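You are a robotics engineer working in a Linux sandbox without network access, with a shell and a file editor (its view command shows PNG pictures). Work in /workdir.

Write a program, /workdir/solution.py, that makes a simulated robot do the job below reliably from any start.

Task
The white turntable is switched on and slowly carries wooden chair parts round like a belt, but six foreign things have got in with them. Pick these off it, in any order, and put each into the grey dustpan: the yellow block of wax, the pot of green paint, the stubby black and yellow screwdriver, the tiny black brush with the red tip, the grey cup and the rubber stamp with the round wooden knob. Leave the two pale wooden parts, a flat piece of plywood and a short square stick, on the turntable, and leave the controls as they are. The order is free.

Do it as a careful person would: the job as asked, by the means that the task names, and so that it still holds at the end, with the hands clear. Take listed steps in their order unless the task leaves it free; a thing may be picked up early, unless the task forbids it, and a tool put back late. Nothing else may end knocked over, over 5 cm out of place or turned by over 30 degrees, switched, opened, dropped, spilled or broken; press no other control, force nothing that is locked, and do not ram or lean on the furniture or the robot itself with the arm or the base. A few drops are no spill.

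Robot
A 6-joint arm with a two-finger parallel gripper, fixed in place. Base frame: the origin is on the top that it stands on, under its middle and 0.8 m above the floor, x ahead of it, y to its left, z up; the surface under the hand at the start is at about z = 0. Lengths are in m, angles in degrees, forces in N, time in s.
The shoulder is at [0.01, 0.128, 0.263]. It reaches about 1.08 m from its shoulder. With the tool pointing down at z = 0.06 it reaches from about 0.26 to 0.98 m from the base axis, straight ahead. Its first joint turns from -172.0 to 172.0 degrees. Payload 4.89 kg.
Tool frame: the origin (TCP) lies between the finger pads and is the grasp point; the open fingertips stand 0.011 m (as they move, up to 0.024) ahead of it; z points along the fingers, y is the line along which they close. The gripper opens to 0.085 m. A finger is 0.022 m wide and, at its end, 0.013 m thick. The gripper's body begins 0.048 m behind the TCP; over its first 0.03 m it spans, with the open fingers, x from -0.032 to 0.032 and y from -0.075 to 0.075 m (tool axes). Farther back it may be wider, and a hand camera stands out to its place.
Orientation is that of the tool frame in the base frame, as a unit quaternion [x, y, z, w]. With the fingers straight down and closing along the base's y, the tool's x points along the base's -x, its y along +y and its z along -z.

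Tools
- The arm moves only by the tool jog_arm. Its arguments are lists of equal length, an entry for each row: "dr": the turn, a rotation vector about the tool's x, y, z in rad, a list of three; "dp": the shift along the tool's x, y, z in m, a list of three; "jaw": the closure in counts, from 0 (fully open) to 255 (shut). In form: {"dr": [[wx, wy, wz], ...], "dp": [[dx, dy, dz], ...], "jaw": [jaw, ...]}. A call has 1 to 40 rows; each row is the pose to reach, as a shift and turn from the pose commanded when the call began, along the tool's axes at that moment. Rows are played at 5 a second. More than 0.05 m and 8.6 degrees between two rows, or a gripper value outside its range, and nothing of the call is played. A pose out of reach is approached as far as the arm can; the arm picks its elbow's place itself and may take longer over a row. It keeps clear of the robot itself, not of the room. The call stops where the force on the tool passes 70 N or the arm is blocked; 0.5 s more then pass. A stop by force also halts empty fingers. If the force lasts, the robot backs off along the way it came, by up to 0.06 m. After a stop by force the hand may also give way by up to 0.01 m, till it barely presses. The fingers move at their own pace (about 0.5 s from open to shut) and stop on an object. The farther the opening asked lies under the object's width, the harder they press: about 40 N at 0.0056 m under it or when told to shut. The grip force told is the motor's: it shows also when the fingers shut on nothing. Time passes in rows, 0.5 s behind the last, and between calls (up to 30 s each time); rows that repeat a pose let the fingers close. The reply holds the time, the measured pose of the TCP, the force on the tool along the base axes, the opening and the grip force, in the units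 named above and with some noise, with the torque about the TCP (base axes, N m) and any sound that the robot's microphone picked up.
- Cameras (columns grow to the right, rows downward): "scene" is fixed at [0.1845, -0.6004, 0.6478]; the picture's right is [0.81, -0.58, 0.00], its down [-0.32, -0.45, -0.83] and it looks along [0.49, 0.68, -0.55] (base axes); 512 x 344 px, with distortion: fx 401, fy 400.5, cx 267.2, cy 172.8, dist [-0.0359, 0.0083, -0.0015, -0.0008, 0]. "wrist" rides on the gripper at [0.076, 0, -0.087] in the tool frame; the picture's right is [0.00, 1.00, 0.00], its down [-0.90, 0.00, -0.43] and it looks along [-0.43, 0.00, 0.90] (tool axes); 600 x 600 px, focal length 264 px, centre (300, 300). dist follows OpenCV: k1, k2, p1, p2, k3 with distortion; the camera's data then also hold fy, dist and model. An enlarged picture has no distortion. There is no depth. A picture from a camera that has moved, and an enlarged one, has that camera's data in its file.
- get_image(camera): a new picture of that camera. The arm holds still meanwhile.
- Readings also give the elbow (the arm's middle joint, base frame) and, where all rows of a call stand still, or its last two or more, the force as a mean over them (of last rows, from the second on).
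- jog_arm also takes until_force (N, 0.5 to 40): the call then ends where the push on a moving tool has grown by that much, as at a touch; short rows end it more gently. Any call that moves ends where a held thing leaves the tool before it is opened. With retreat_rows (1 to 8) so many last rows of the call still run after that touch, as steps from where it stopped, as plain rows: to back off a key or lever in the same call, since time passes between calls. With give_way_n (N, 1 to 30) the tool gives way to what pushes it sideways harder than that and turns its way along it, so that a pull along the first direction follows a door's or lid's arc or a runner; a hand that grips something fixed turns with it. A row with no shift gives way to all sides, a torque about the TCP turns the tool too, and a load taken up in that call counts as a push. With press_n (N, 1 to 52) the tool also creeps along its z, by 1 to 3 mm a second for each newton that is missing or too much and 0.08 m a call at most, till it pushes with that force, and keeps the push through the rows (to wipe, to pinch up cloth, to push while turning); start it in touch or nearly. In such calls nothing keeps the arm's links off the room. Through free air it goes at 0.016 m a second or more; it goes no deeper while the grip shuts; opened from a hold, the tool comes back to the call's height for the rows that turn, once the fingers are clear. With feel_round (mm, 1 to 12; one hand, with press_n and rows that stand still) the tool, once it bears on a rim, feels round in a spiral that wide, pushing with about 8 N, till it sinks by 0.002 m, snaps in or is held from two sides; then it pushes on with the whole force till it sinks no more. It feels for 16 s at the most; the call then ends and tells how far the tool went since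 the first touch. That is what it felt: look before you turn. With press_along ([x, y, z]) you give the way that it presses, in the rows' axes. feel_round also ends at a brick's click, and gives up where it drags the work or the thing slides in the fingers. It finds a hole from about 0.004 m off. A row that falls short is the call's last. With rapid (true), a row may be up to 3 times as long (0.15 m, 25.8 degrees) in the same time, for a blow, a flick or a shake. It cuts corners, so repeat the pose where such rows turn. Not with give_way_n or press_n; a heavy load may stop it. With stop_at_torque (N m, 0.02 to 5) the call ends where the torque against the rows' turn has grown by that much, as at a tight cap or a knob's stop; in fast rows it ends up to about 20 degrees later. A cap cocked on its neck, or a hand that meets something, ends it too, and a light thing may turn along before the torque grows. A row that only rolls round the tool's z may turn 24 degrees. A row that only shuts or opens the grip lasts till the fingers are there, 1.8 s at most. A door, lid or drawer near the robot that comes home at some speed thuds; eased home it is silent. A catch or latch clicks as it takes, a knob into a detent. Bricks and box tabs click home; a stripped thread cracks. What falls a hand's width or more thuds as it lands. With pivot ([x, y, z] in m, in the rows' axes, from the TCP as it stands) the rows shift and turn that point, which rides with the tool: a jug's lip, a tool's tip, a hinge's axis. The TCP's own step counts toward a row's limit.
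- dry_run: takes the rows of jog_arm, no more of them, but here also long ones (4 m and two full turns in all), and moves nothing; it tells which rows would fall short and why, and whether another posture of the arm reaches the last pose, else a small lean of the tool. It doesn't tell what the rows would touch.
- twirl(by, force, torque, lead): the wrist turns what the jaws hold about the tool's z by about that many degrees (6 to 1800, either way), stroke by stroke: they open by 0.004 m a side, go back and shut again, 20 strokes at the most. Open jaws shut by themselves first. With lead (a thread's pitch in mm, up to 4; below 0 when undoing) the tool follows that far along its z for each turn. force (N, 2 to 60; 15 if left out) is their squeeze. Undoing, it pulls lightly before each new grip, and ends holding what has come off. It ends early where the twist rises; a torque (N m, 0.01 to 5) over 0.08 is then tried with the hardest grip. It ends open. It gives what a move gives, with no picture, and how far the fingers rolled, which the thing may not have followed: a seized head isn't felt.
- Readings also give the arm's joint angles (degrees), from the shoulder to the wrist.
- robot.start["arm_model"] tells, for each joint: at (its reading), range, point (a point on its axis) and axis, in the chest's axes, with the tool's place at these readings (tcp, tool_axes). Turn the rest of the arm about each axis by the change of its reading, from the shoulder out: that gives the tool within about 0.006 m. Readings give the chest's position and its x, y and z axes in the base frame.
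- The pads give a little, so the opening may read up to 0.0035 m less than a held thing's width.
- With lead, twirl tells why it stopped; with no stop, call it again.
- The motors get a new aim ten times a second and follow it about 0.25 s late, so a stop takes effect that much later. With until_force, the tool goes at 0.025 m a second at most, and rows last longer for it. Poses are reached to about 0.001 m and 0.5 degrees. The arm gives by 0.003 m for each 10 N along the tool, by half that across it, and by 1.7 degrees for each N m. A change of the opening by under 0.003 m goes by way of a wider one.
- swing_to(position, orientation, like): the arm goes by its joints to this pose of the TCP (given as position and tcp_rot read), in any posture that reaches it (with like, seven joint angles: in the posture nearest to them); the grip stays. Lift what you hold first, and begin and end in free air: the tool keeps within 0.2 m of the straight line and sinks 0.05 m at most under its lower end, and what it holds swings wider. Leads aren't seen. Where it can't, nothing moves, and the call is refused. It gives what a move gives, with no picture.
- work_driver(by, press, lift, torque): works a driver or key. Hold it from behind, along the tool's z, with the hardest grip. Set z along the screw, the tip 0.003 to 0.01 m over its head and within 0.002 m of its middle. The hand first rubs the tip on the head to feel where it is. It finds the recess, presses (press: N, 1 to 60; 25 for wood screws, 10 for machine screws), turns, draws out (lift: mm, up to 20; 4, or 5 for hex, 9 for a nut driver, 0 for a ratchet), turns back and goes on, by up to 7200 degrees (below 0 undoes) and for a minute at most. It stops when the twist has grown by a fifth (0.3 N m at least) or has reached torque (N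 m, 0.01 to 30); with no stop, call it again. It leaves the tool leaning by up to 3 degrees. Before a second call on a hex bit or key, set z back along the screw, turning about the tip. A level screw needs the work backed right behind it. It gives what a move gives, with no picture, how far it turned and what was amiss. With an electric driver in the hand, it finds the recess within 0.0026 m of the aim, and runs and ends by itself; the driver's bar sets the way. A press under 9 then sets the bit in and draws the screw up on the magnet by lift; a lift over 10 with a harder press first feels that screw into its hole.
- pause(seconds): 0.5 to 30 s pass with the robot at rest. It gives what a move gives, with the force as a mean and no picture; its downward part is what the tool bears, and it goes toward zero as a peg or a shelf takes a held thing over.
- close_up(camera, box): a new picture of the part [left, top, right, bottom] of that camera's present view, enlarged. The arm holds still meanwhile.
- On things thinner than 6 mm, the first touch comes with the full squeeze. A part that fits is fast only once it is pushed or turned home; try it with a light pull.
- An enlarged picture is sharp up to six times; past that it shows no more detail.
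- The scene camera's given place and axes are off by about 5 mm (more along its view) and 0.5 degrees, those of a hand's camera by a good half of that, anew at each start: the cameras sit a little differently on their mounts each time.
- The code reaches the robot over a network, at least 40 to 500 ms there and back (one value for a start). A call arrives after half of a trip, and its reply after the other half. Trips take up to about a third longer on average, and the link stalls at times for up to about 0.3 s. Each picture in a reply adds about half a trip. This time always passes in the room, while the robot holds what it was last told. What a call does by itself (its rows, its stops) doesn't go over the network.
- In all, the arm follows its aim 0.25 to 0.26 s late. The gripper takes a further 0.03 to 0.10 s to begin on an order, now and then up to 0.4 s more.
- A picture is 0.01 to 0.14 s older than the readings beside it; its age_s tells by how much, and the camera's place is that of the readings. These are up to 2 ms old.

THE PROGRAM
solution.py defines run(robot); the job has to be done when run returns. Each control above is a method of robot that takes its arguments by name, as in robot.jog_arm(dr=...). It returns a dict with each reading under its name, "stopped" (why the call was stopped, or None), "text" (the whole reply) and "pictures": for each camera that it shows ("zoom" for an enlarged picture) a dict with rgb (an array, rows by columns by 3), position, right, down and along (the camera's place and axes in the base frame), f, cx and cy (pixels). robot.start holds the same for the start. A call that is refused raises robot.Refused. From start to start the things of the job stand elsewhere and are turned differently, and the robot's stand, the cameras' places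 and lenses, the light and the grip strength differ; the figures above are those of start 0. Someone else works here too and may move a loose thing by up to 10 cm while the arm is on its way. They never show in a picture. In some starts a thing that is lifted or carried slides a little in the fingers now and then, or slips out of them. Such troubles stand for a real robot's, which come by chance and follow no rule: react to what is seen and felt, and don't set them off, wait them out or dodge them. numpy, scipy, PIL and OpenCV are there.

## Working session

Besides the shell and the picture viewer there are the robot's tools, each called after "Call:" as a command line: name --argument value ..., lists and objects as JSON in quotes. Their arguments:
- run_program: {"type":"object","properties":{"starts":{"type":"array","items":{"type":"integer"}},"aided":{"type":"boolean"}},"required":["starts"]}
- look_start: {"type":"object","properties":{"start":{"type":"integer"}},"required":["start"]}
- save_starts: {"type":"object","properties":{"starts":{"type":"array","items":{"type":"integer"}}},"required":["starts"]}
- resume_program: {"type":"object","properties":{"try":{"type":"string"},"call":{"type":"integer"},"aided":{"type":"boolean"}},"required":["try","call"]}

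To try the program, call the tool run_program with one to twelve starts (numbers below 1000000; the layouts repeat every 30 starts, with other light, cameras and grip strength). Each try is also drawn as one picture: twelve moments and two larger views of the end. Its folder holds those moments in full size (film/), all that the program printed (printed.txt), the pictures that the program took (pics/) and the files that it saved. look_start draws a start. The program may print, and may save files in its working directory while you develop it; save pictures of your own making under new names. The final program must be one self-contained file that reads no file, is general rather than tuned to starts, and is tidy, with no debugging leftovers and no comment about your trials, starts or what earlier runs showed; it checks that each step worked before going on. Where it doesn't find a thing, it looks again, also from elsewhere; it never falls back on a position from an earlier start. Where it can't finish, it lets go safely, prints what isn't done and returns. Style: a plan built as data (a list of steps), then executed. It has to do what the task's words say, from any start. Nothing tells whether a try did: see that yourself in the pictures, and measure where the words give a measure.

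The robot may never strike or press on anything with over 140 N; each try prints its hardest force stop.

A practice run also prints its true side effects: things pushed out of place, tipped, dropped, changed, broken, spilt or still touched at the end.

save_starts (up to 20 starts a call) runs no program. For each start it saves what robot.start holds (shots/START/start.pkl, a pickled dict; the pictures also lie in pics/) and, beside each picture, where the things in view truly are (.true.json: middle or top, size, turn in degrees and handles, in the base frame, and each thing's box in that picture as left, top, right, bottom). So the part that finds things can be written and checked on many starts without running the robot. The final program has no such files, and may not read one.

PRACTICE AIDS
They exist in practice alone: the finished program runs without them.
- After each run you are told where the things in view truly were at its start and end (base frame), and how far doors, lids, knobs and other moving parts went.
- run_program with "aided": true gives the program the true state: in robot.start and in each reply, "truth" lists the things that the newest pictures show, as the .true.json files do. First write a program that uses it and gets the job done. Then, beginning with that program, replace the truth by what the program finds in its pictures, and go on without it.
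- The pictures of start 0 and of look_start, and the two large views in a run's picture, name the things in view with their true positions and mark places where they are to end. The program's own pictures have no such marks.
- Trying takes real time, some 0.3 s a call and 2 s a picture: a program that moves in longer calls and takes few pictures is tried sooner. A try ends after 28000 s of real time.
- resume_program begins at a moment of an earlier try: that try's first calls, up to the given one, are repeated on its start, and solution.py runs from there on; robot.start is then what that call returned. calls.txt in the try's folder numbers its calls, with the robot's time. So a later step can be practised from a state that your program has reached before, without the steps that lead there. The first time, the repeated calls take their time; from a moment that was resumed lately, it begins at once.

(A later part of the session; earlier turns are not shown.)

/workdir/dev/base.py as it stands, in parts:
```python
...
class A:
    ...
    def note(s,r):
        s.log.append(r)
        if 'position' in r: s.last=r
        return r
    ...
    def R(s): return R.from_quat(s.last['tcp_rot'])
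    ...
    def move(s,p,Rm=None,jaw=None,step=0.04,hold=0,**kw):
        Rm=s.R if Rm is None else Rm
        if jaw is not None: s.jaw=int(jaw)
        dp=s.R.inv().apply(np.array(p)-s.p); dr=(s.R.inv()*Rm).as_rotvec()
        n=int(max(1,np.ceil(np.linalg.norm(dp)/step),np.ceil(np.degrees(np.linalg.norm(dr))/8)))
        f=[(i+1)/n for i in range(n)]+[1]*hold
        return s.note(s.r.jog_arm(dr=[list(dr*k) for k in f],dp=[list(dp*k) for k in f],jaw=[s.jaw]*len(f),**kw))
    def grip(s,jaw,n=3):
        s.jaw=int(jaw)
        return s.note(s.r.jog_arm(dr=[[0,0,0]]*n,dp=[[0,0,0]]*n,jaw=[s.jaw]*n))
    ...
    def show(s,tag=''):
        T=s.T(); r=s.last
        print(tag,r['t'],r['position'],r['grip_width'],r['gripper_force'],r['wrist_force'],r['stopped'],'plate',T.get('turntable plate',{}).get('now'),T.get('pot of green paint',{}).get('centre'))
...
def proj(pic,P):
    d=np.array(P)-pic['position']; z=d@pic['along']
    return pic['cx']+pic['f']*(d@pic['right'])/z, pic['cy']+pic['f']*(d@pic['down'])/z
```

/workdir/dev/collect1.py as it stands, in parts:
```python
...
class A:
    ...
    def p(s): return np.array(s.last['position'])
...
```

```bash
cd /workdir; python3 - <<'E'
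import cv2,glob,numpy as np,pickle
rows=[]
for s in (30,31,35):
    log=pickle.load(open(f'runs/006_start{s}/log.pkl','rb'))
    ims=[p['rgb'][:,:,::-1] for r in log[1:] for k,p in r['pictures'].items() if k!='scene']
    print([i.shape for i in ims])
    rows.append(np.hstack([ims[1],ims[2],ims[4]]))
print({k:v for k,v in log[4]['pictures']['zoom'].items() if k!='rgb'})
cv2.imwrite('dev/a.png',np.vstack(rows))
E
```

```text
[(600, 600, 3), (600, 600, 3), (600, 600, 3), (600, 600, 3), (600, 600, 3)]
[(600, 600, 3), (600, 600, 3), (600, 600, 3), (600, 600, 3), (600, 600, 3)]
[(600, 600, 3), (600, 600, 3), (600, 600, 3), (600, 600, 3), (600, 600, 3)]
{'position': array([ 0.7679, -0.0718,  0.4371]), 'right': array([ 0.0918,  0.9957, -0.0032]), 'down': array([ 0.8993, -0.0816,  0.4297]), 'along': array([ 0.4275, -0.0423, -0.9029]), 'f': 707.1, 'cx': 300.0, 'cy': 377.7, 'age_s': 0.088}
```

View /workdir/dev/a.png

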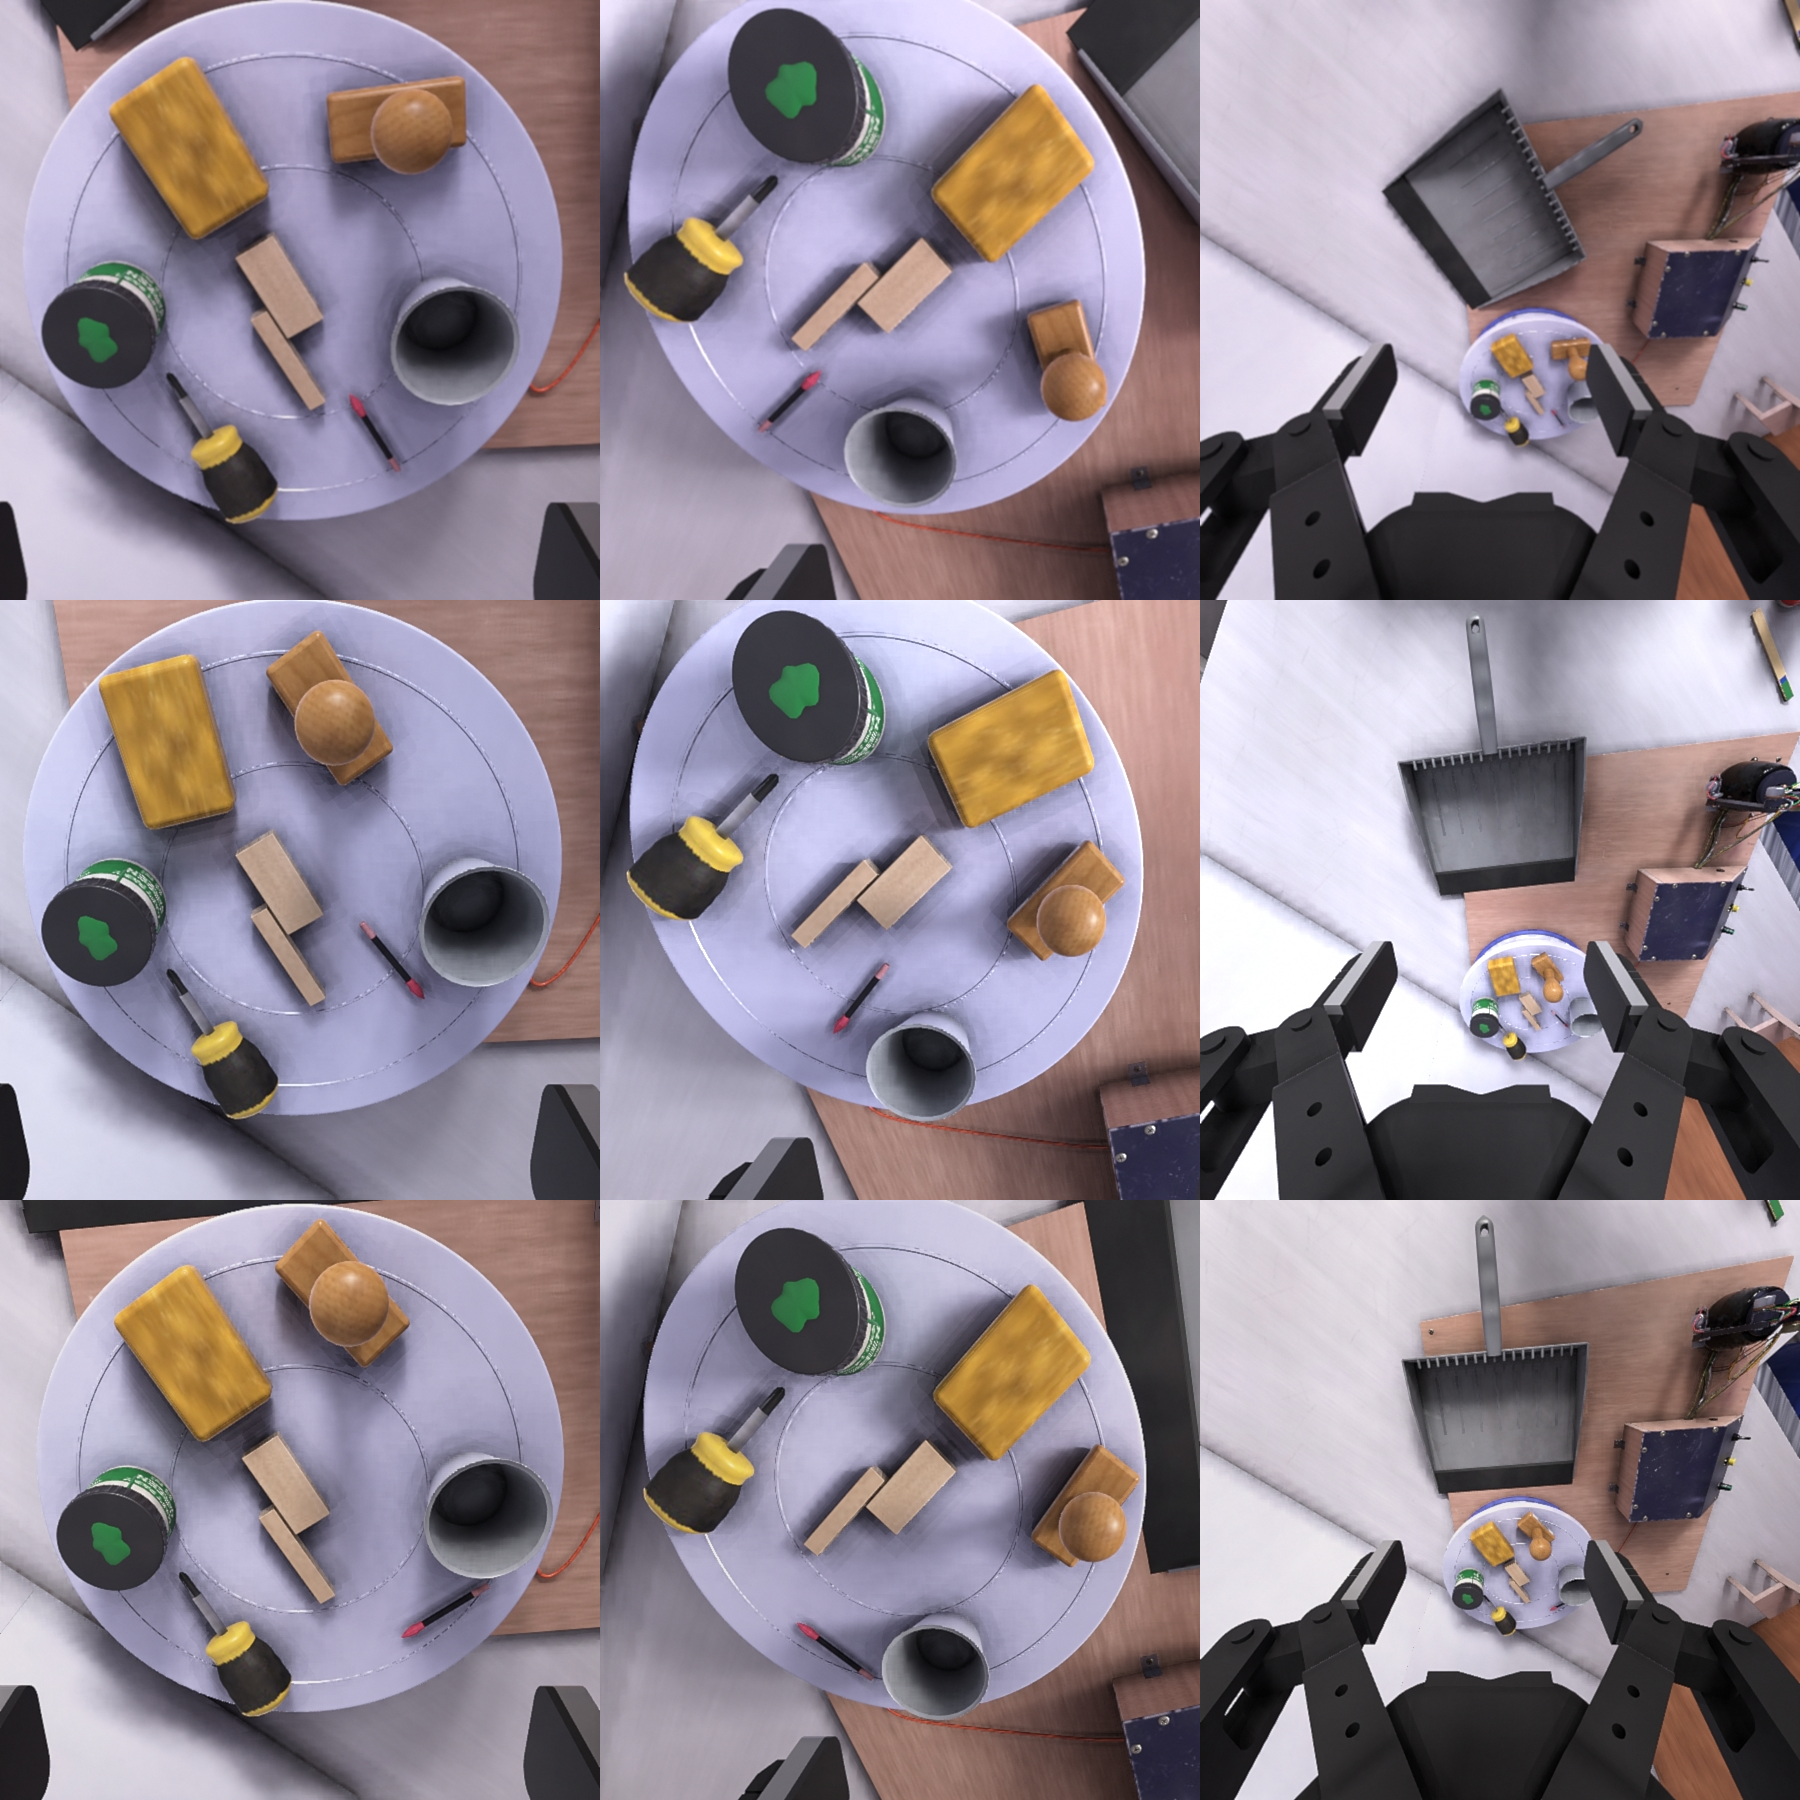

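```bash
cd /workdir; cat dev/base.py > solution.py; cat >> solution.py <<'E'
def run(robot):
    a=A(robot)
    sc=robot.start['pictures']['scene']
    def cu(P,h):
        u,v=proj(sc,P); a.note(robot.close_up(camera='scene',box=[int(u-h*1.5),int(v-h),int(u+h*1.5),int(v+h)]))
    cu([0.8,-0.04,0.11],33); cu([0.9,-0.07,0.1],33); cu([0.61,-0.07,0.03],70)
    P=np.array([0.5,0.0,0.17])
    a.move([0.5,0.1,0.34])
    v=P+[0,0,0.08]-sc['position']; v/=np.linalg.norm(v)
    z=np.array([0,0,-1.])-v*(-v[2]); z/=np.linalg.norm(z)
    y=-v; x=np.cross(y,z)
    R1=R.from_matrix(np.c_[x,y,z])
    a.move(P,R1,hold=2); cu(P-0.09*z,75); a.show()
    R2=R1*R.from_euler('z',90,degrees=True)
    a.move(P,R2,hold=2); cu(P-0.06*z,55); a.show()
    a.grip(120); cu(P-0.06*z,55); a.show()
    a.grip(220); cu(P-0.06*z,55); a.show()
    pickle.dump(a.log,open('log.pkl','wb'))
E
```

```text
(no output)
```

Call:
run_program --starts '[25]' --aided true

```text
start 25: the program ran to its end; ended at 11 s after 12 calls; force stops 0; side effects: none; picture: runs/007_start25/film.png
truly, at the start (base frame, m): beeswax block middle [0.779, -0.089, 0.091], turned -152.0 degrees; dustpan middle [0.611, -0.071, 0.041], turned -88.0 degrees; pot of green paint middle [0.855, -0.137, 0.103], turned -152.0 degrees; stubby screwdriver middle [0.935, -0.095, 0.096], turned -152.0 degrees; stubby brush middle [0.934, 0.0, 0.082], turned -32.0 degrees; paint mixing cup middle [0.853, 0.051, 0.103], turned -84.0 degrees; rubber stamp middle [0.765, -0.001, 0.119], turned -72.0 degrees; red elbow wire middle [0.501, 0.216, 0.147]; teach arm upper link middle [0.498, 0.227, 0.127], turned to -0.0 degrees (shut 0.0, open 60.0); teach arm swivel middle [0.498, 0.262, 0.085], turned to -0.0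 degrees (shut 0.0, open -45.0); yellow signal wire middle [0.55, 0.255, 0.068]; green signal wire middle [0.548, 0.262, 0.063]; sleeved lead middle [0.535, 0.28, 0.053]; teach arm fore link middle [0.51, 0.203, 0.09], turned to 0.0 degrees (shut 0.0, open 100.0); grey signal wire middle [0.555, 0.254, 0.064]; white potentiometer lead middle [0.525, 0.284, 0.045]
truly, at the end (base frame, m): beeswax block middle [0.779, -0.089, 0.091], turned -152.0 degrees; dustpan middle [0.611, -0.071, 0.041], turned -88.0 degrees; pot of green paint middle [0.855, -0.137, 0.103], turned -152.0 degrees; stubby screwdriver middle [0.935, -0.095, 0.096], turned -152.0 degrees; stubby brush middle [0.934, 0.0, 0.082], turned -32.0 degrees; paint mixing cup middle [0.853, 0.051, 0.103], turned -84.0 degrees; rubber stamp middle [0.765, -0.001, 0.119], turned -72.0 degrees; teach arm fore link middle [0.51, 0.203, 0.09], turned to 0.0 degrees (shut 0.0, open 100.0); teach arm upper link middle [0.498, 0.227, 0.127], turned to -0.0 degrees (shut 0.0, open 60.0); red wrist wire middle [0.492, 0.201, 0.048]; teach arm hand middle [0.495, 0.21, 0.038], turned to 0.0 degrees (shut 0.0, open 110.0); teach arm swivel middle [0.498, 0.262, 0.085], turned to -0.0 degrees (shut 0.0, open -45.0); yellow signal wire middle [0.55, 0.255, 0.068]; grey signal wire middle [0.555, 0.254, 0.064]; green signal wire middle [0.548, 0.262, 0.063]; silver base wire middle [0.575, 0.246, 0.022]
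truly, parts that move: teach arm upper link turns from 0 (shut) to 60 (open) degrees: -0 at the start, -0 to -0 on the way, -0 at the end; teach arm swivel turns from 0 (shut) to -45 (open) degrees: -0 at the start, -0 to -0 on the way, -0 at the end; teach arm fore link turns from 0 (shut) to 100 (open) degrees: 0 at the start, 0 to 0 on the way, 0 at the end; teach arm hand turns from 0 (shut) to 110 (open) degrees: 0 at the start, 0 to 0 on the way, 0 at the end
 4.5 [0.5005, -0.0005, 0.1705] 0.0853 0.0 [-0.9, -0.6, 0.3] None plate None [0.855, -0.137, 0.103]
 8.0 [0.4999, -0.0006, 0.1696] 0.0853 0.1 [0.4, 0.3, 0.1] None plate None [0.855, -0.137, 0.103]
 9.4 [0.5, -0.0006, 0.1696] 0.0451 0.0 [-0.2, 0.1, 0.0] None plate None [0.855, -0.137, 0.103]
 11.1 [0.5, -0.0006, 0.1696] 0.0113 0.0 [0.8, -0.5, 0.3] None plate None [0.855, -0.137, 0.103]
```

```bash
cd /workdir; python3 - <<'E'
import cv2,glob,numpy as np,pickle
from scipy.spatial.transform import Rotation as R
log=pickle.load(open(sorted(glob.glob('runs/*_start25/log.pkl'))[-1],'rb'))
ims=[];last=None
def proj(pic,P):
    d=np.array(P)-pic['position']; z=d@pic['along']
    return np.array([pic['cx']+pic['f']*(d@pic['right'])/z, pic['cy']+pic['f']*(d@pic['down'])/z])
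k=0
for r in log[1:]:
    if 'position' in r: last=r
    if 'zoom' in r['pictures']:
        p=r['pictures']['zoom']; im=cv2.resize(p['rgb'][:,:,::-1],(920,613),interpolation=cv2.INTER_CUBIC); sx=920/p['rgb'].shape[1]
        if last is not None:
            im=np.clip(255*(im/255.)**0.6,0,255).astype(np.uint8)
            Rm=R.from_quat(last['tcp_rot']); o=np.array(last['position'])
            ax=0 if k==0 else 1; k+=1
            def P(a,z):
                q=np.zeros(3);q[ax]=a;q[2]=z; return tuple(int(t) for t in proj(p,o+Rm.apply(q))*sx)
            for a in np.arange(-0.1,0.101,0.02):
                cv2.line(im,P(a,0.04),P(a,-0.2),(0,255,0) if abs(a)>1e-6 else (0,0,255),1); cv2.putText(im,str(round(a*1000)),P(a,0.04),0,0.4,(0,0,255))
            for z in np.arange(-0.2,0.041,0.02):
                cv2.line(im,P(-0.1,z),P(0.1,z),(0,255,0) if abs(z)>1e-6 else (0,0,255),1); cv2.putText(im,str(round(z*1000)),P(-0.1,z),0,0.4,(0,0,255))
        ims.append(im)
cv2.imwrite('dev/a.png',np.vstack([np.hstack(ims[3:5]),np.hstack(ims[5:7])]))
cv2.imwrite('dev/b.png',np.vstack([np.hstack(ims[0:2]),np.hstack([ims[2],ims[2]*0])]))
E
```

```text
(no output)
```

View /workdir/dev/a.png

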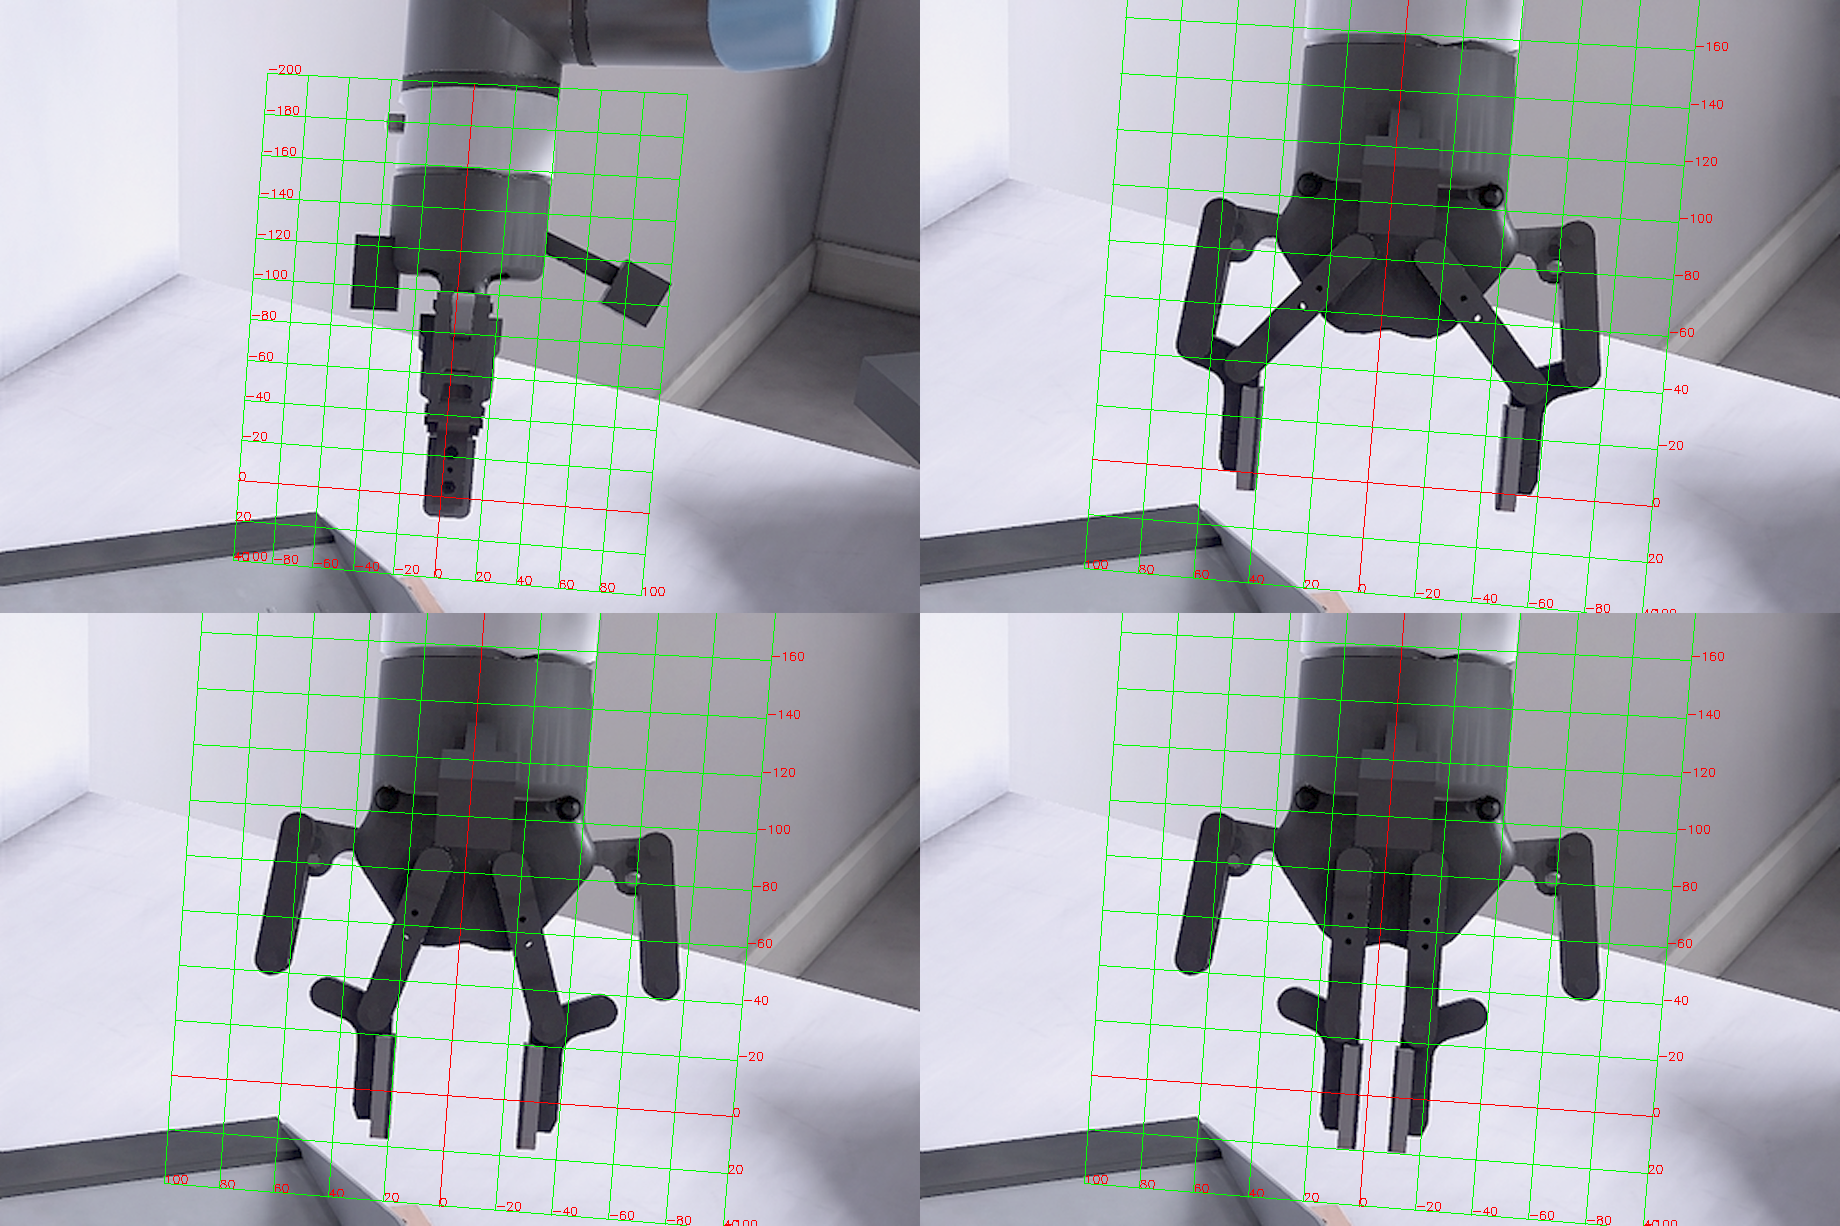

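View /workdir/dev/b.png

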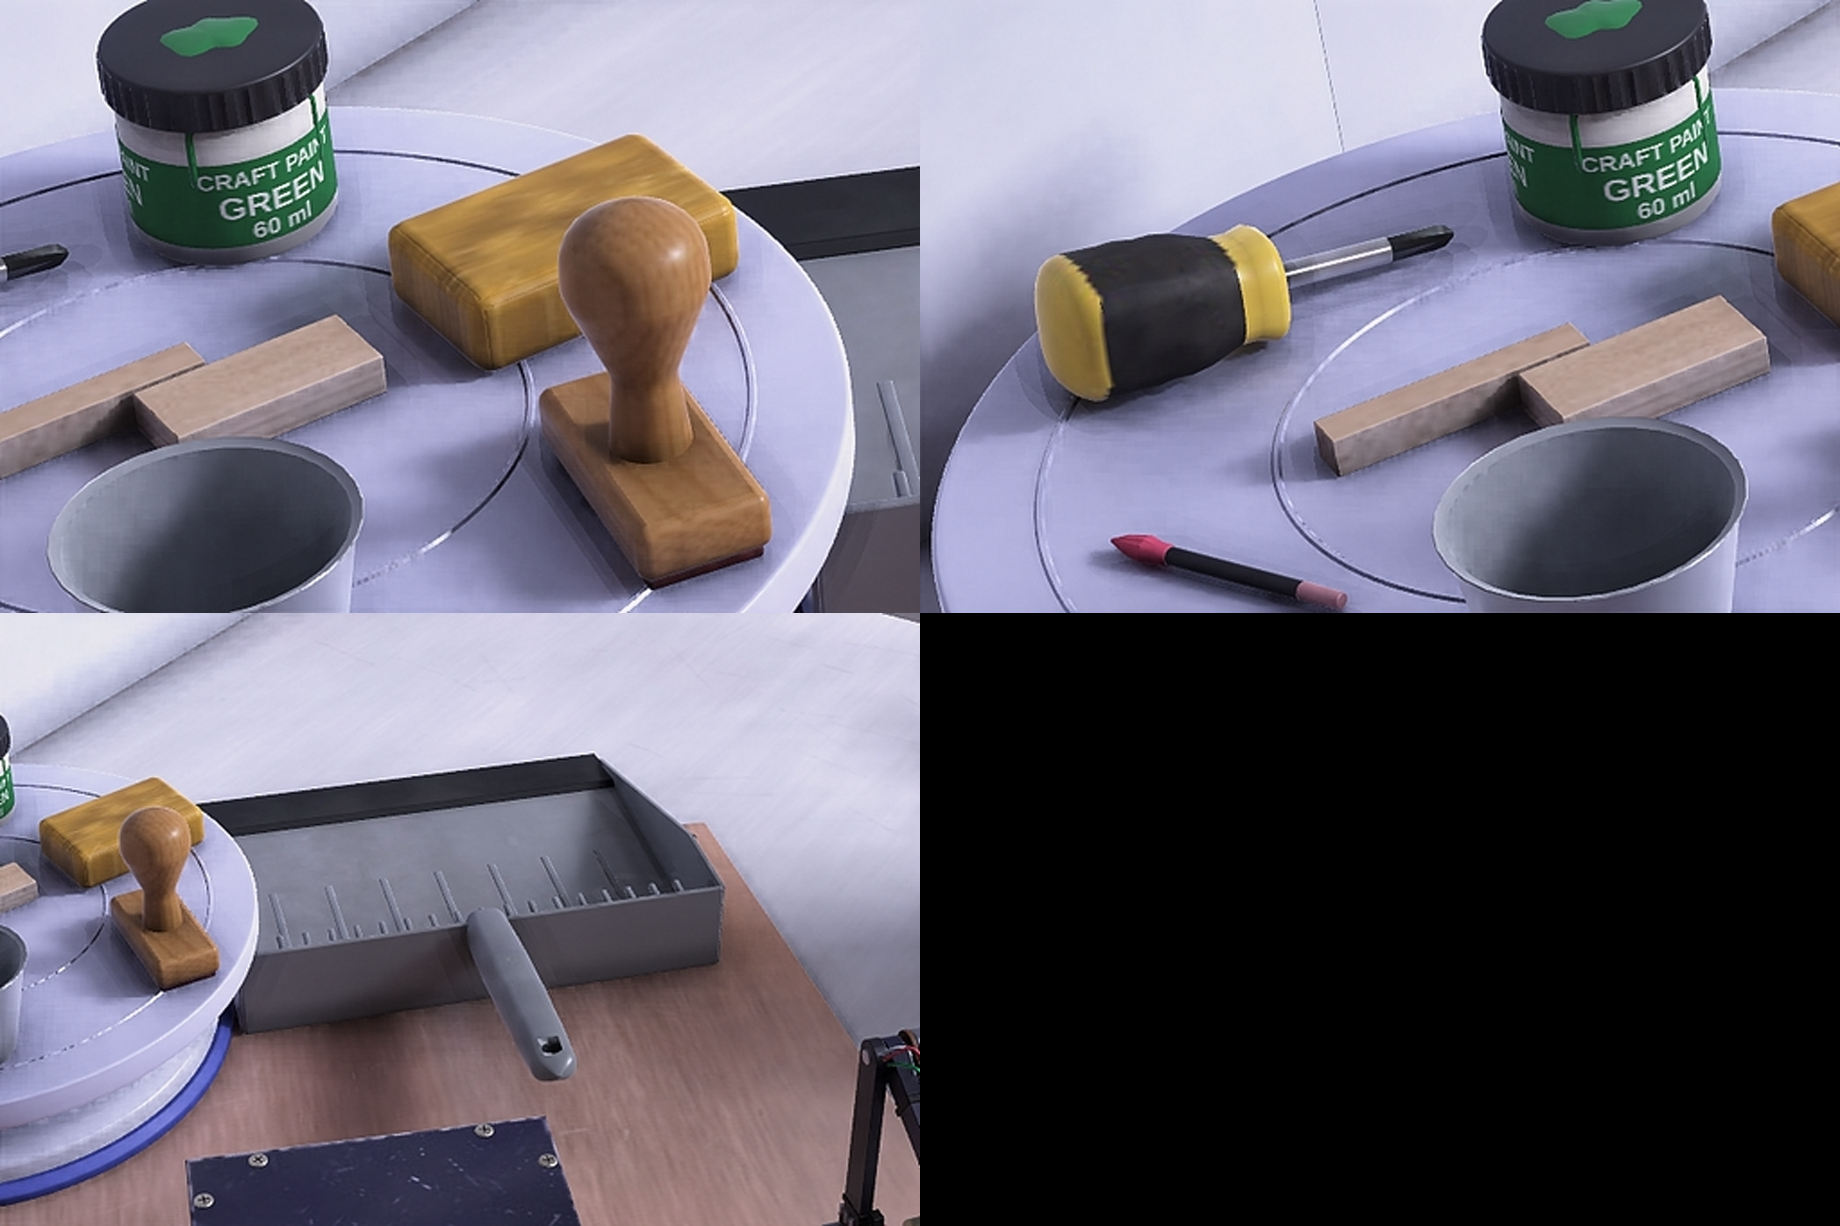

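```bash
cd /workdir; cat > dev/util.py <<'E'
import cv2,glob,numpy as np,pickle,json
from scipy.spatial.transform import Rotation as R
def proj(pic,P):
    d=np.asarray(P,float)-pic['position']; z=d@pic['along']
    x=(d@pic['right'])/z; y=(d@pic['down'])/z
    if 'dist' in pic:
        k1,k2,p1,p2,k3=pic['dist']; r2=x*x+y*y; k=1+k1*r2+k2*r2**2+k3*r2**3
        x,y=x*k+2*p1*x*y+p2*(r2+2*x*x), y*k+p1*(r2+2*y*y)+2*p2*x*y
    return np.stack([pic['cx']+pic['f']*x, pic['cy']+pic.get('fy',pic['f'])*y],-1)
def back(pic,uv,z):
    d=pic['along']+(uv[0]-pic['cx'])/pic['f']*pic['right']+(uv[1]-pic['cy'])/pic['f']*pic['down']
    return pic['position']+d*(z-pic['position'][2])/d[2]
def rect(pic,c,yaw,z,xr,yr,res=0.0005,grid=0.02):
    xs=np.arange(xr[0],xr[1],res); ys=np.arange(yr[1],yr[0],-res)
    X,Y=np.meshgrid(xs,ys); a=np.radians(yaw)
    P=np.stack([c[0]+X*np.cos(a)-Y*np.sin(a),c[1]+X*np.sin(a)+Y*np.cos(a),X*0+z],-1)
    uv=(proj(pic,P)-0.5).astype(np.float32)
    im=cv2.remap(pic['rgb'][:,:,::-1].copy(),uv[...,0],uv[...,1],cv2.INTER_CUBIC)
    if grid:
        o=im.copy()
        for x in np.arange(np.ceil(xr[0]/grid)*grid,xr[1],grid):
            u=int(round((x-xr[0])/res)); cv2.line(o,(u,0),(u,im.shape[0]),(0,255,0) if abs(x)>1e-6 else (0,0,255),1)
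        for y in np.arange(np.ceil(yr[0]/grid)*grid,yr[1],grid):
            v=int(round((yr[1]-y)/res)); cv2.line(o,(0,v),(im.shape[1],v),(0,255,0) if abs(y)>1e-6 else (0,0,255),1)
        im=cv2.addWeighted(im,0.7,o,0.3,0)
        for x in np.arange(np.ceil(xr[0]/grid)*grid,xr[1],grid): cv2.putText(im,str(round(x*1000)),(int((x-xr[0])/res)-10,10),0,0.35,(0,0,255))
        for y in np.arange(np.ceil(yr[0]/grid)*grid,yr[1],grid): cv2.putText(im,str(round(y*1000)),(0,int((yr[1]-y)/res)),0,0.35,(0,0,255))
    return im
def load(run):
    log=pickle.load(open(run+'/log.pkl','rb'))
    pics=[p for r in log[1:] for k,p in r['pictures'].items() if k!='scene']
    T={}
    for r in log:
        for t in r['truth']: T[t['name']]=t
    return log,pics,T
E
python3 - <<'E'
import sys; sys.path.insert(0,'dev')
from util import *
log,pics,T=load('runs/006_start35')
d=T['dustpan']
a=rect(pics[4],d['centre'],d['yaw'],0.012,(-0.22,0.2),(-0.15,0.15))
b=rect(pics[4],d['centre'],d['yaw'],0.066,(-0.22,0.2),(-0.15,0.15))
c=T['turntable plate']['centre']
e=rect(pics[0],c,-45,0.0,(-0.1,0.32),(-0.35,0.25),res=0.001)
f=rect(pics[4],c,-45,0.0,(-0.1,0.32),(-0.35,0.25),res=0.001)
g=rect(pics[1],c,0,0.08,(-0.21,0.21),(-0.15,0.15))
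cv2.imwrite('dev/a.png',np.vstack([np.hstack([a,b]),np.hstack([e,f,g])]))
E
```

```text
(no output)
```

View /workdir/dev/a.png

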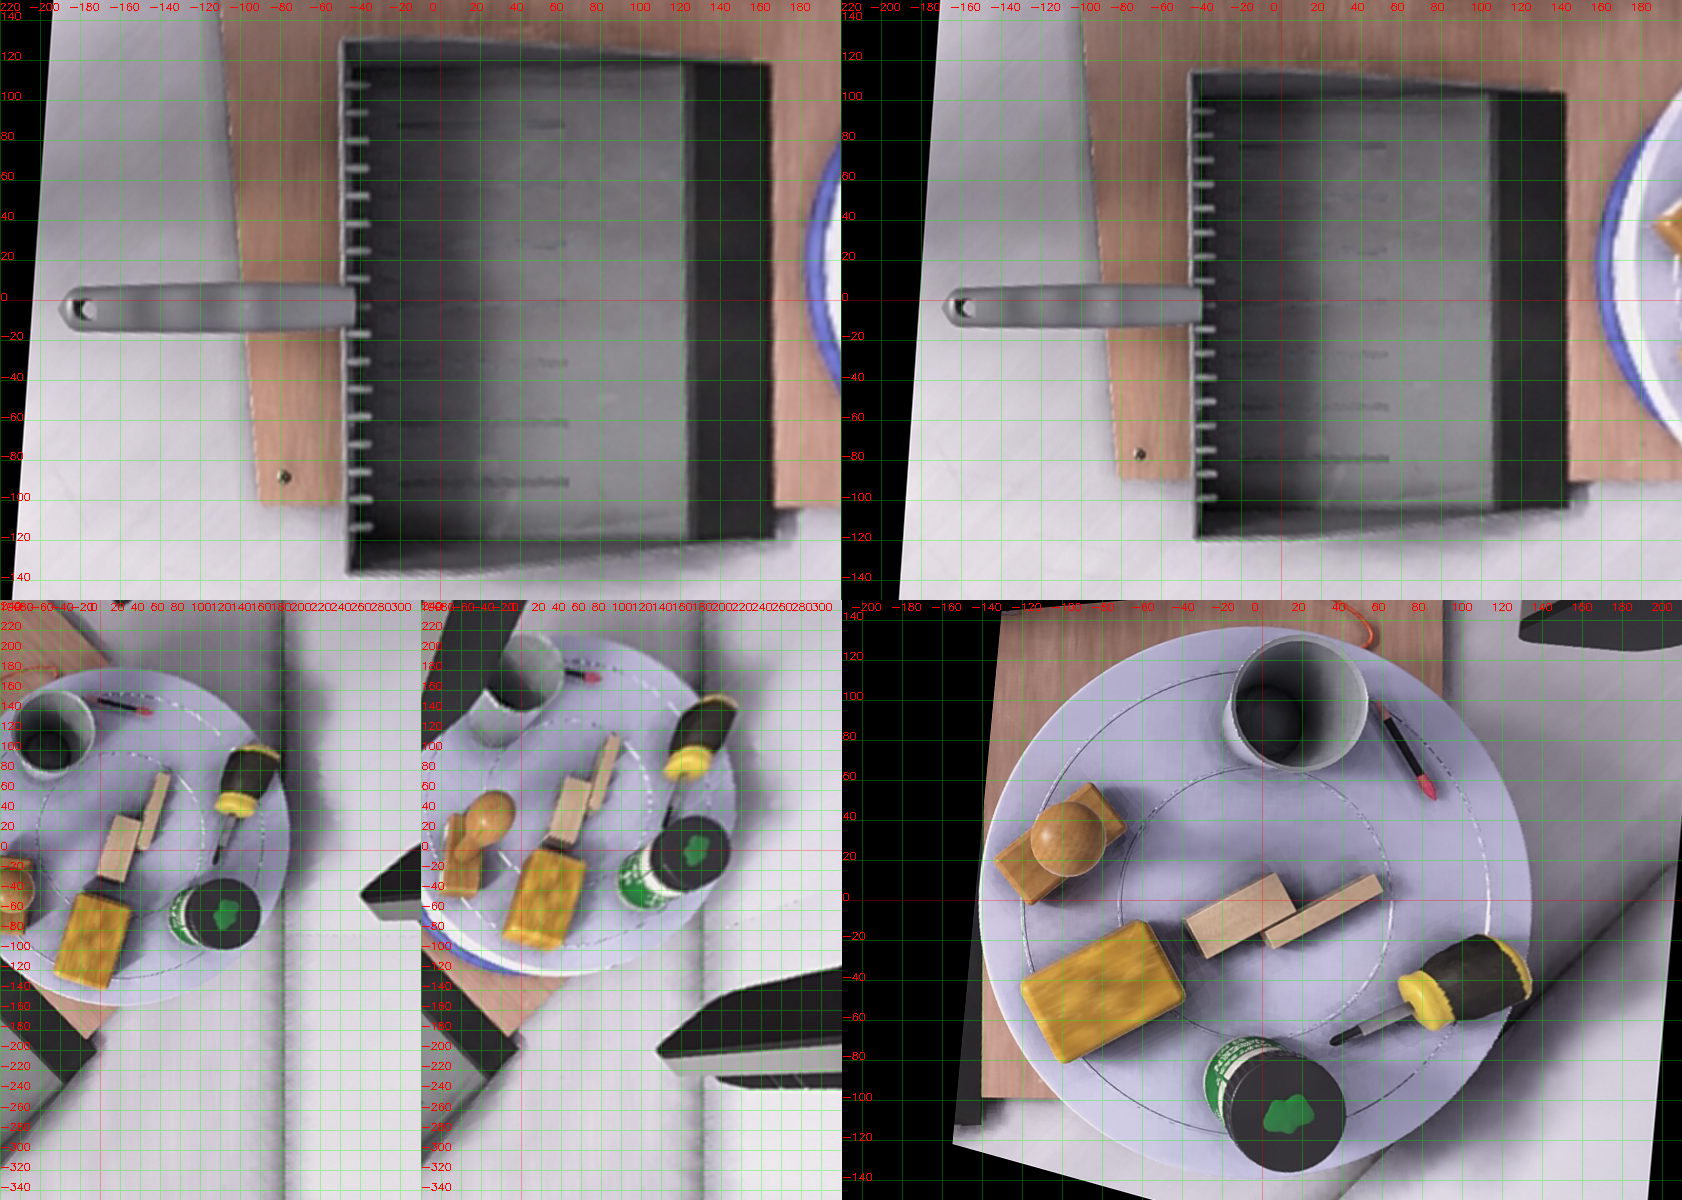

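```bash
cd /workdir; mkdir -p src; cat > src/10_shapes.py <<'E'
# ---------------------------------------------------------------- shapes

def ring(count, power=2.0):
    """A closed unit outline: a circle, or a rounded square for a high power."""
    angle = np.linspace(0, 2 * np.pi, count + 1)
    ray = np.c_[np.cos(angle), np.sin(angle)]
    return ray / np.linalg.norm(ray, power, axis=1, keepdims=True)


def loft(outline, levels, step=7.0, lying=False):
    """A skin over an outline. Each level is (height, half x, half y, colour up to the next), in mm."""
    rows, colours = [], []
    for low, high in zip(levels, levels[1:]):
        a, b = np.array(low[:3], float), np.array(high[:3], float)
        parts = int(np.ceil(np.abs(b - a).max() / step))
        rows += [a + (b - a) * k / parts for k in range(parts)]
        colours += [low[3]] * parts
    rows.append(np.array(levels[-1][:3], float))
    grid = np.array([np.c_[outline * row[1:], np.full(len(outline), row[0])] for row in rows])
    return (grid[..., [2, 0, 1]] if lying else grid), colours, True


def lathe(count, levels, **options):
    """A round skin. Each level is (height, radius, colour up to the next), in mm."""
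    return loft(ring(count), [(z, r, r, colour) for z, r, colour in levels], **options)


def block(half_x, half_y, bottom, top, colour, **options):
    """A box with slightly rounded corners, in mm."""
    sizes = [(bottom, 0, 0), (bottom, half_x, half_y), (top, half_x, half_y), (top, 0, 0)]
    return loft(ring(32, 20), [(*size, colour) for size in sizes], **options)


def sheet(corners, colour, step=12.0):
    """A flat piece whose corners, in mm, run anticlockwise when its face is seen."""
    a, b, c, d = np.array(corners, float)
    u = np.linspace(0, 1, int(np.linalg.norm(b - a) / step) + 2)[None, :, None]
    v = np.linspace(0, 1, int(np.linalg.norm(d - a) / step) + 2)[:, None, None]
    return (a + u * (b - a)) * (1 - v) + (d + u * (c - d)) * v, [colour] * (len(v) - 1), False


class Shape:
    """A thing's surface as small coloured faces with the edges between them, in m."""

    def __init__(self, skins, mark, rests=((0, 0),), grips=()):
        faces, edges, count = [], [], 0
        for grid, colours, closed in skins:
            faces.append(self._faces(grid / 1000, colours))
            edges.append(self._edges(grid / 1000, closed, count))
            count += len(faces[-1][0])
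        self.points, self.areas, self.colours = map(np.concatenate, zip(*faces))
        self.edge_points, self.edge_vectors, self.edge_faces = map(np.concatenate, zip(*edges))
        normals = unit(self.areas)
        one, other = self.edge_faces.T
        self.creases = ((one == other) | (self.colours[one] != self.colours[other])
                        | (np.sum(normals[one] * normals[other], 1) < 0.5))
        self.mark, self.mark_colour = np.array(mark[0]) / 1000, COLOUR_NAMES.index(mark[1])
        self.rests = [Rotation.from_euler("xy", rest, degrees=True).as_matrix() for rest in rests]
        self.grips = grips

    @staticmethod
    def _faces(grid, colours):
        a, b, c, d = grid[:-1, :-1], grid[:-1, 1:], grid[1:, 1:], grid[1:, :-1]
        numbers = np.repeat([COLOUR_NAMES.index(name) for name in colours], a.shape[1])
        return ((a + b + c + d) / 4).reshape(-1, 3), np.cross(c - a, d - b).reshape(-1, 3) / 2, numbers

    @staticmethod
    def _edges(grid, closed, first):
        rows, columns = grid.shape[0] - 1, grid.shape[1] - 1
        face = first + np.arange(rows * columns).reshape(rows, columns)
        tall = np.pad(face, ((1, 1), (0, 0)), "edge")
        wide = np.pad(face, ((0, 0), (1, 1)), "wrap" if closed else "edge")
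        start = np.vstack([grid[:, :-1].reshape(-1, 3), grid[:-1].reshape(-1, 3)])
        end = np.vstack([grid[:, 1:].reshape(-1, 3), grid[1:].reshape(-1, 3)])
        sides = np.vstack([np.c_[tall[:-1].ravel(), tall[1:].ravel()],
                           np.c_[wide[:, :-1].ravel(), wide[:, 1:].ravel()]])
        real = np.linalg.norm(end - start, axis=1) > 1e-5
        return ((start + end) / 2)[real], (end - start)[real], sides[real]


PAN_BACK, PAN_LIP, PAN_FRONT, PAN_SIDE, PAN_RIM = -43, 127, 171, 119, 57

SHAPES = {
    "wax": Shape([block(35, 22.5, -11, 11, "wax")],
                 mark=((0, 0, 0), "wax"), rests=((0, 0), (90, 0), (0, 90))),
    "pot": Shape([lathe(24, [(-25, 0, "white"), (-25, 23, "white"), (-21, 24, "green"), (3, 24, "white"),
                             (13, 24, "black"), (13, 26, "black"), (25, 25.5, "black"), (25, 9, "green"),
                             (25, 0, None)])],
                 mark=((0, 0, 0), "green"), rests=((0, 0), (87, 0), (180, 0))),
    "screwdriver": Shape([lathe(16, [(-47.5, 0, "yellow"), (-46, 12, "yellow"), (-42, 17, "black"),
                                     (-28, 17.5, "black"), (-16, 16, "black"), (-8, 12.5, "yellow"),
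                                     (-2, 13.5, "yellow"), (3, 11.5, "yellow"), (4, 3, "steel"),
                                     (33, 3, "black"), (47.5, 2, None)], step=5, lying=True)],
                         mark=((-3, 0, 0), "yellow")),
    "brush": Shape([lathe(8, [(-29, 2.2, "pink"), (-19, 2.3, "black"), (16, 2.3, "red"), (21, 3, "red"),
                              (29, 0.5, None)], step=2.5, lying=True)],
                   mark=((21, 0, 0), "red")),
    "cup": Shape([lathe(24, [(-23, 0, "cup"), (-23, 22, "cup"), (23, 30, "inside"), (23, 28, "inside"),
                             (-20, 20.5, "black"), (-20, 0, None)])],
                 mark=((0, 0, 0), "inside"), rests=((0, 0), (80, 0), (180, 0))),
    "stamp": Shape([block(31, 16, -39, -20, "stamp"),
                    lathe(16, [(-20, 9.5, "stamp"), (-5, 8.5, "stamp"), (3, 11, "stamp"), (13, 15.5, "stamp"),
                               (22, 17, "stamp"), (30, 15, "stamp"), (36, 9.5, "stamp"), (39, 0, None)])],
                   mark=((0, 0, 22), "stamp"), rests=((0, 0), (89, 0), (0, 107))),
    "plywood": Shape([block(25, 11, -5, 5, "pale", step=4)], mark=((0, 0, 0), "pale")),
    "stick": Shape([block(30.5, 5, -5, 5, "pale", step=4)], mark=((0, 0, 0), "pale")),
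    "turntable": Shape([lathe(72, [(-16, 138, "plate"), (0, 138, "plate"), (0, 0, None)], step=20)],
                       mark=((0, 0, 0), "plate")),
    "dustpan": Shape([
        sheet([(PAN_BACK, -PAN_SIDE, 3), (PAN_LIP, -PAN_SIDE, 3), (PAN_LIP, PAN_SIDE, 3), (PAN_BACK, PAN_SIDE, 3)], "pan"),
        sheet([(PAN_LIP, -PAN_SIDE, 3), (PAN_FRONT, -PAN_SIDE, 0), (PAN_FRONT, PAN_SIDE, 0), (PAN_LIP, PAN_SIDE, 3)], "black"),
        sheet([(PAN_BACK, -PAN_SIDE, 3), (PAN_BACK, PAN_SIDE, 3), (PAN_BACK, PAN_SIDE, PAN_RIM), (PAN_BACK, -PAN_SIDE, PAN_RIM)], "pan"),
        sheet([(PAN_BACK, PAN_SIDE, 3), (PAN_FRONT, PAN_SIDE, 3), (PAN_FRONT, PAN_SIDE, 5), (PAN_BACK, PAN_SIDE, PAN_RIM)], "pan"),
        sheet([(-168, -11, 57), (PAN_BACK, -11, 57), (PAN_BACK, 11, 57), (-168, 11, 57)], "pan"),
    ], mark=((149, 0, 0), "black")),
}
E
cat > dev/overlay.py <<'E'
import sys; sys.path.insert(0,'/workdir/dev')
from util import *
from scipy.spatial.transform import Rotation
NAMES={'wax':'beeswax block','pot':'pot of green paint','screwdriver':'stubby screwdriver','brush':'stubby brush','cup':'paint mixing cup','stamp':'rubber stamp','plywood':'plywood offcut','stick':'spare chair leg','turntable':'turntable plate','dustpan':'dustpan'}
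def true_pose(n,T):
    t=T[NAMES[n]]; p=np.array(t['centre'],float)
    if n=='turntable': return np.array([p[0],p[1],0.08]),np.eye(3)
    if n=='dustpan': p[2]=t['foot_top_z'][0]
    if n=='pot': p[2]+=0.002
    if n=='brush': p[2]+=0.0005
    return p,R.from_euler('z',t['yaw'],degrees=True).as_matrix()
def draw(im,pic,S,p,M,col=(0,255,0),sc=1):
    cam=(pic['position']-p)@M
    facing=np.sum(S.areas*(cam-S.points),1)>0
    a,b=facing[S.edge_faces.T]; vis=(a^b)|(S.creases&(a|b))
    E=S.edge_points[vis]@M.T+p; V=S.edge_vectors[vis]@M.T/2
    for u,v in zip(proj(pic,E-V)*sc,proj(pic,E+V)*sc):
        cv2.line(im,tuple(int(x) for x in (u-0.5)*16),tuple(int(x) for x in (v-0.5)*16),col,1,cv2.LINE_AA,4)
E
python3 - <<'E'
import sys; sys.path.insert(0,'dev')
from overlay import *
from scipy.optimize import minimize
def unit(v): return v/np.maximum(np.linalg.norm(v,axis=-1,keepdims=True),1e-12)
COLOUR_NAMES='wax white green black yellow steel pink red cup inside stamp pale plate pan'.split()
exec(open('src/10_shapes.py').read())
print({k:(len(s.points),len(s.edge_points)) for k,s in SHAPES.items()})
log,pics,T=load('runs/007_start25'); T2=load('runs/006_start33')[2]
for k in T2: T.setdefault(k,T2[k])
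log,pics3,T3=load('runs/006_start35')
out=[]
for pic,TT,off in ((pics[0],T,(0,0)),(pics[1],T,(0,0)),(pics[2],T,(0,0)),(pics3[2],T3,(0,0))):
    sc=920/pic['rgb'].shape[1]
    im=cv2.resize(pic['rgb'][:,:,::-1],None,fx=sc,fy=sc,interpolation=cv2.INTER_CUBIC)
    # align the camera on the pale parts and the wax by edge strength
    g=cv2.GaussianBlur(np.log(pic['rgb']+10.).astype(np.float32),(0,0),1.5); mag=np.sqrt((cv2.Sobel(g,-1,1,0)**2+cv2.Sobel(g,-1,0,1)**2).sum(2))
    pts=[]
    for n in ('wax','plywood','stick','pot','brush'):
        p,M=true_pose(n,TT); S=SHAPES[n]; cam=(pic['position']-p)@M; f=np.sum(S.areas*(cam-S.points),1)>0; a,b=f[S.edge_faces.T]
        pts.append(proj(pic,S.edge_points[a^b]@M.T+p))
    pts=np.vstack(pts); best=(-1,)
    for du in np.arange(-40,40,.5):
        for dv in np.arange(-40,40,.5):
            q=(pts+[du,dv]).astype(int); ok=(q>=0).all(1)&(q[:,0]<mag.shape[1])&(q[:,1]<mag.shape[0]); best=max(best,(np.minimum(mag[q[ok,1],q[ok,0]],1.2).sum(),du,dv))
    pic=dict(pic); pic['cx']+=best[1]; pic['cy']+=best[2]; print(best)
    for n in SHAPES:
        p,M=true_pose(n,TT); draw(im,pic,SHAPES[n],p,M,sc=sc)
    out.append(im[:621])
cv2.imwrite('dev/a.png',np.vstack([np.hstack([o[:610] for o in out[:2]]),np.hstack([o[:610] for o in out[2:]])]))
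E
```

```text
{'wax': (448, 878), 'pot': (456, 907), 'screwdriver': (416, 858), 'brush': (192, 416), 'cup': (528, 1054), 'stamp': (640, 1275), 'plywood': (544, 1073), 'stick': (608, 1203), 'turntable': (576, 1160), 'dustpan': (592, 1304)}
(np.float32(126.78827), np.float64(4.5), np.float64(-0.5))
(np.float32(172.25288), np.float64(4.5), np.float64(-1.0))
(np.float32(81.60668), np.float64(39.5), np.float64(31.0))
(np.float32(214.73242), np.float64(0.5), np.float64(-3.0))
```

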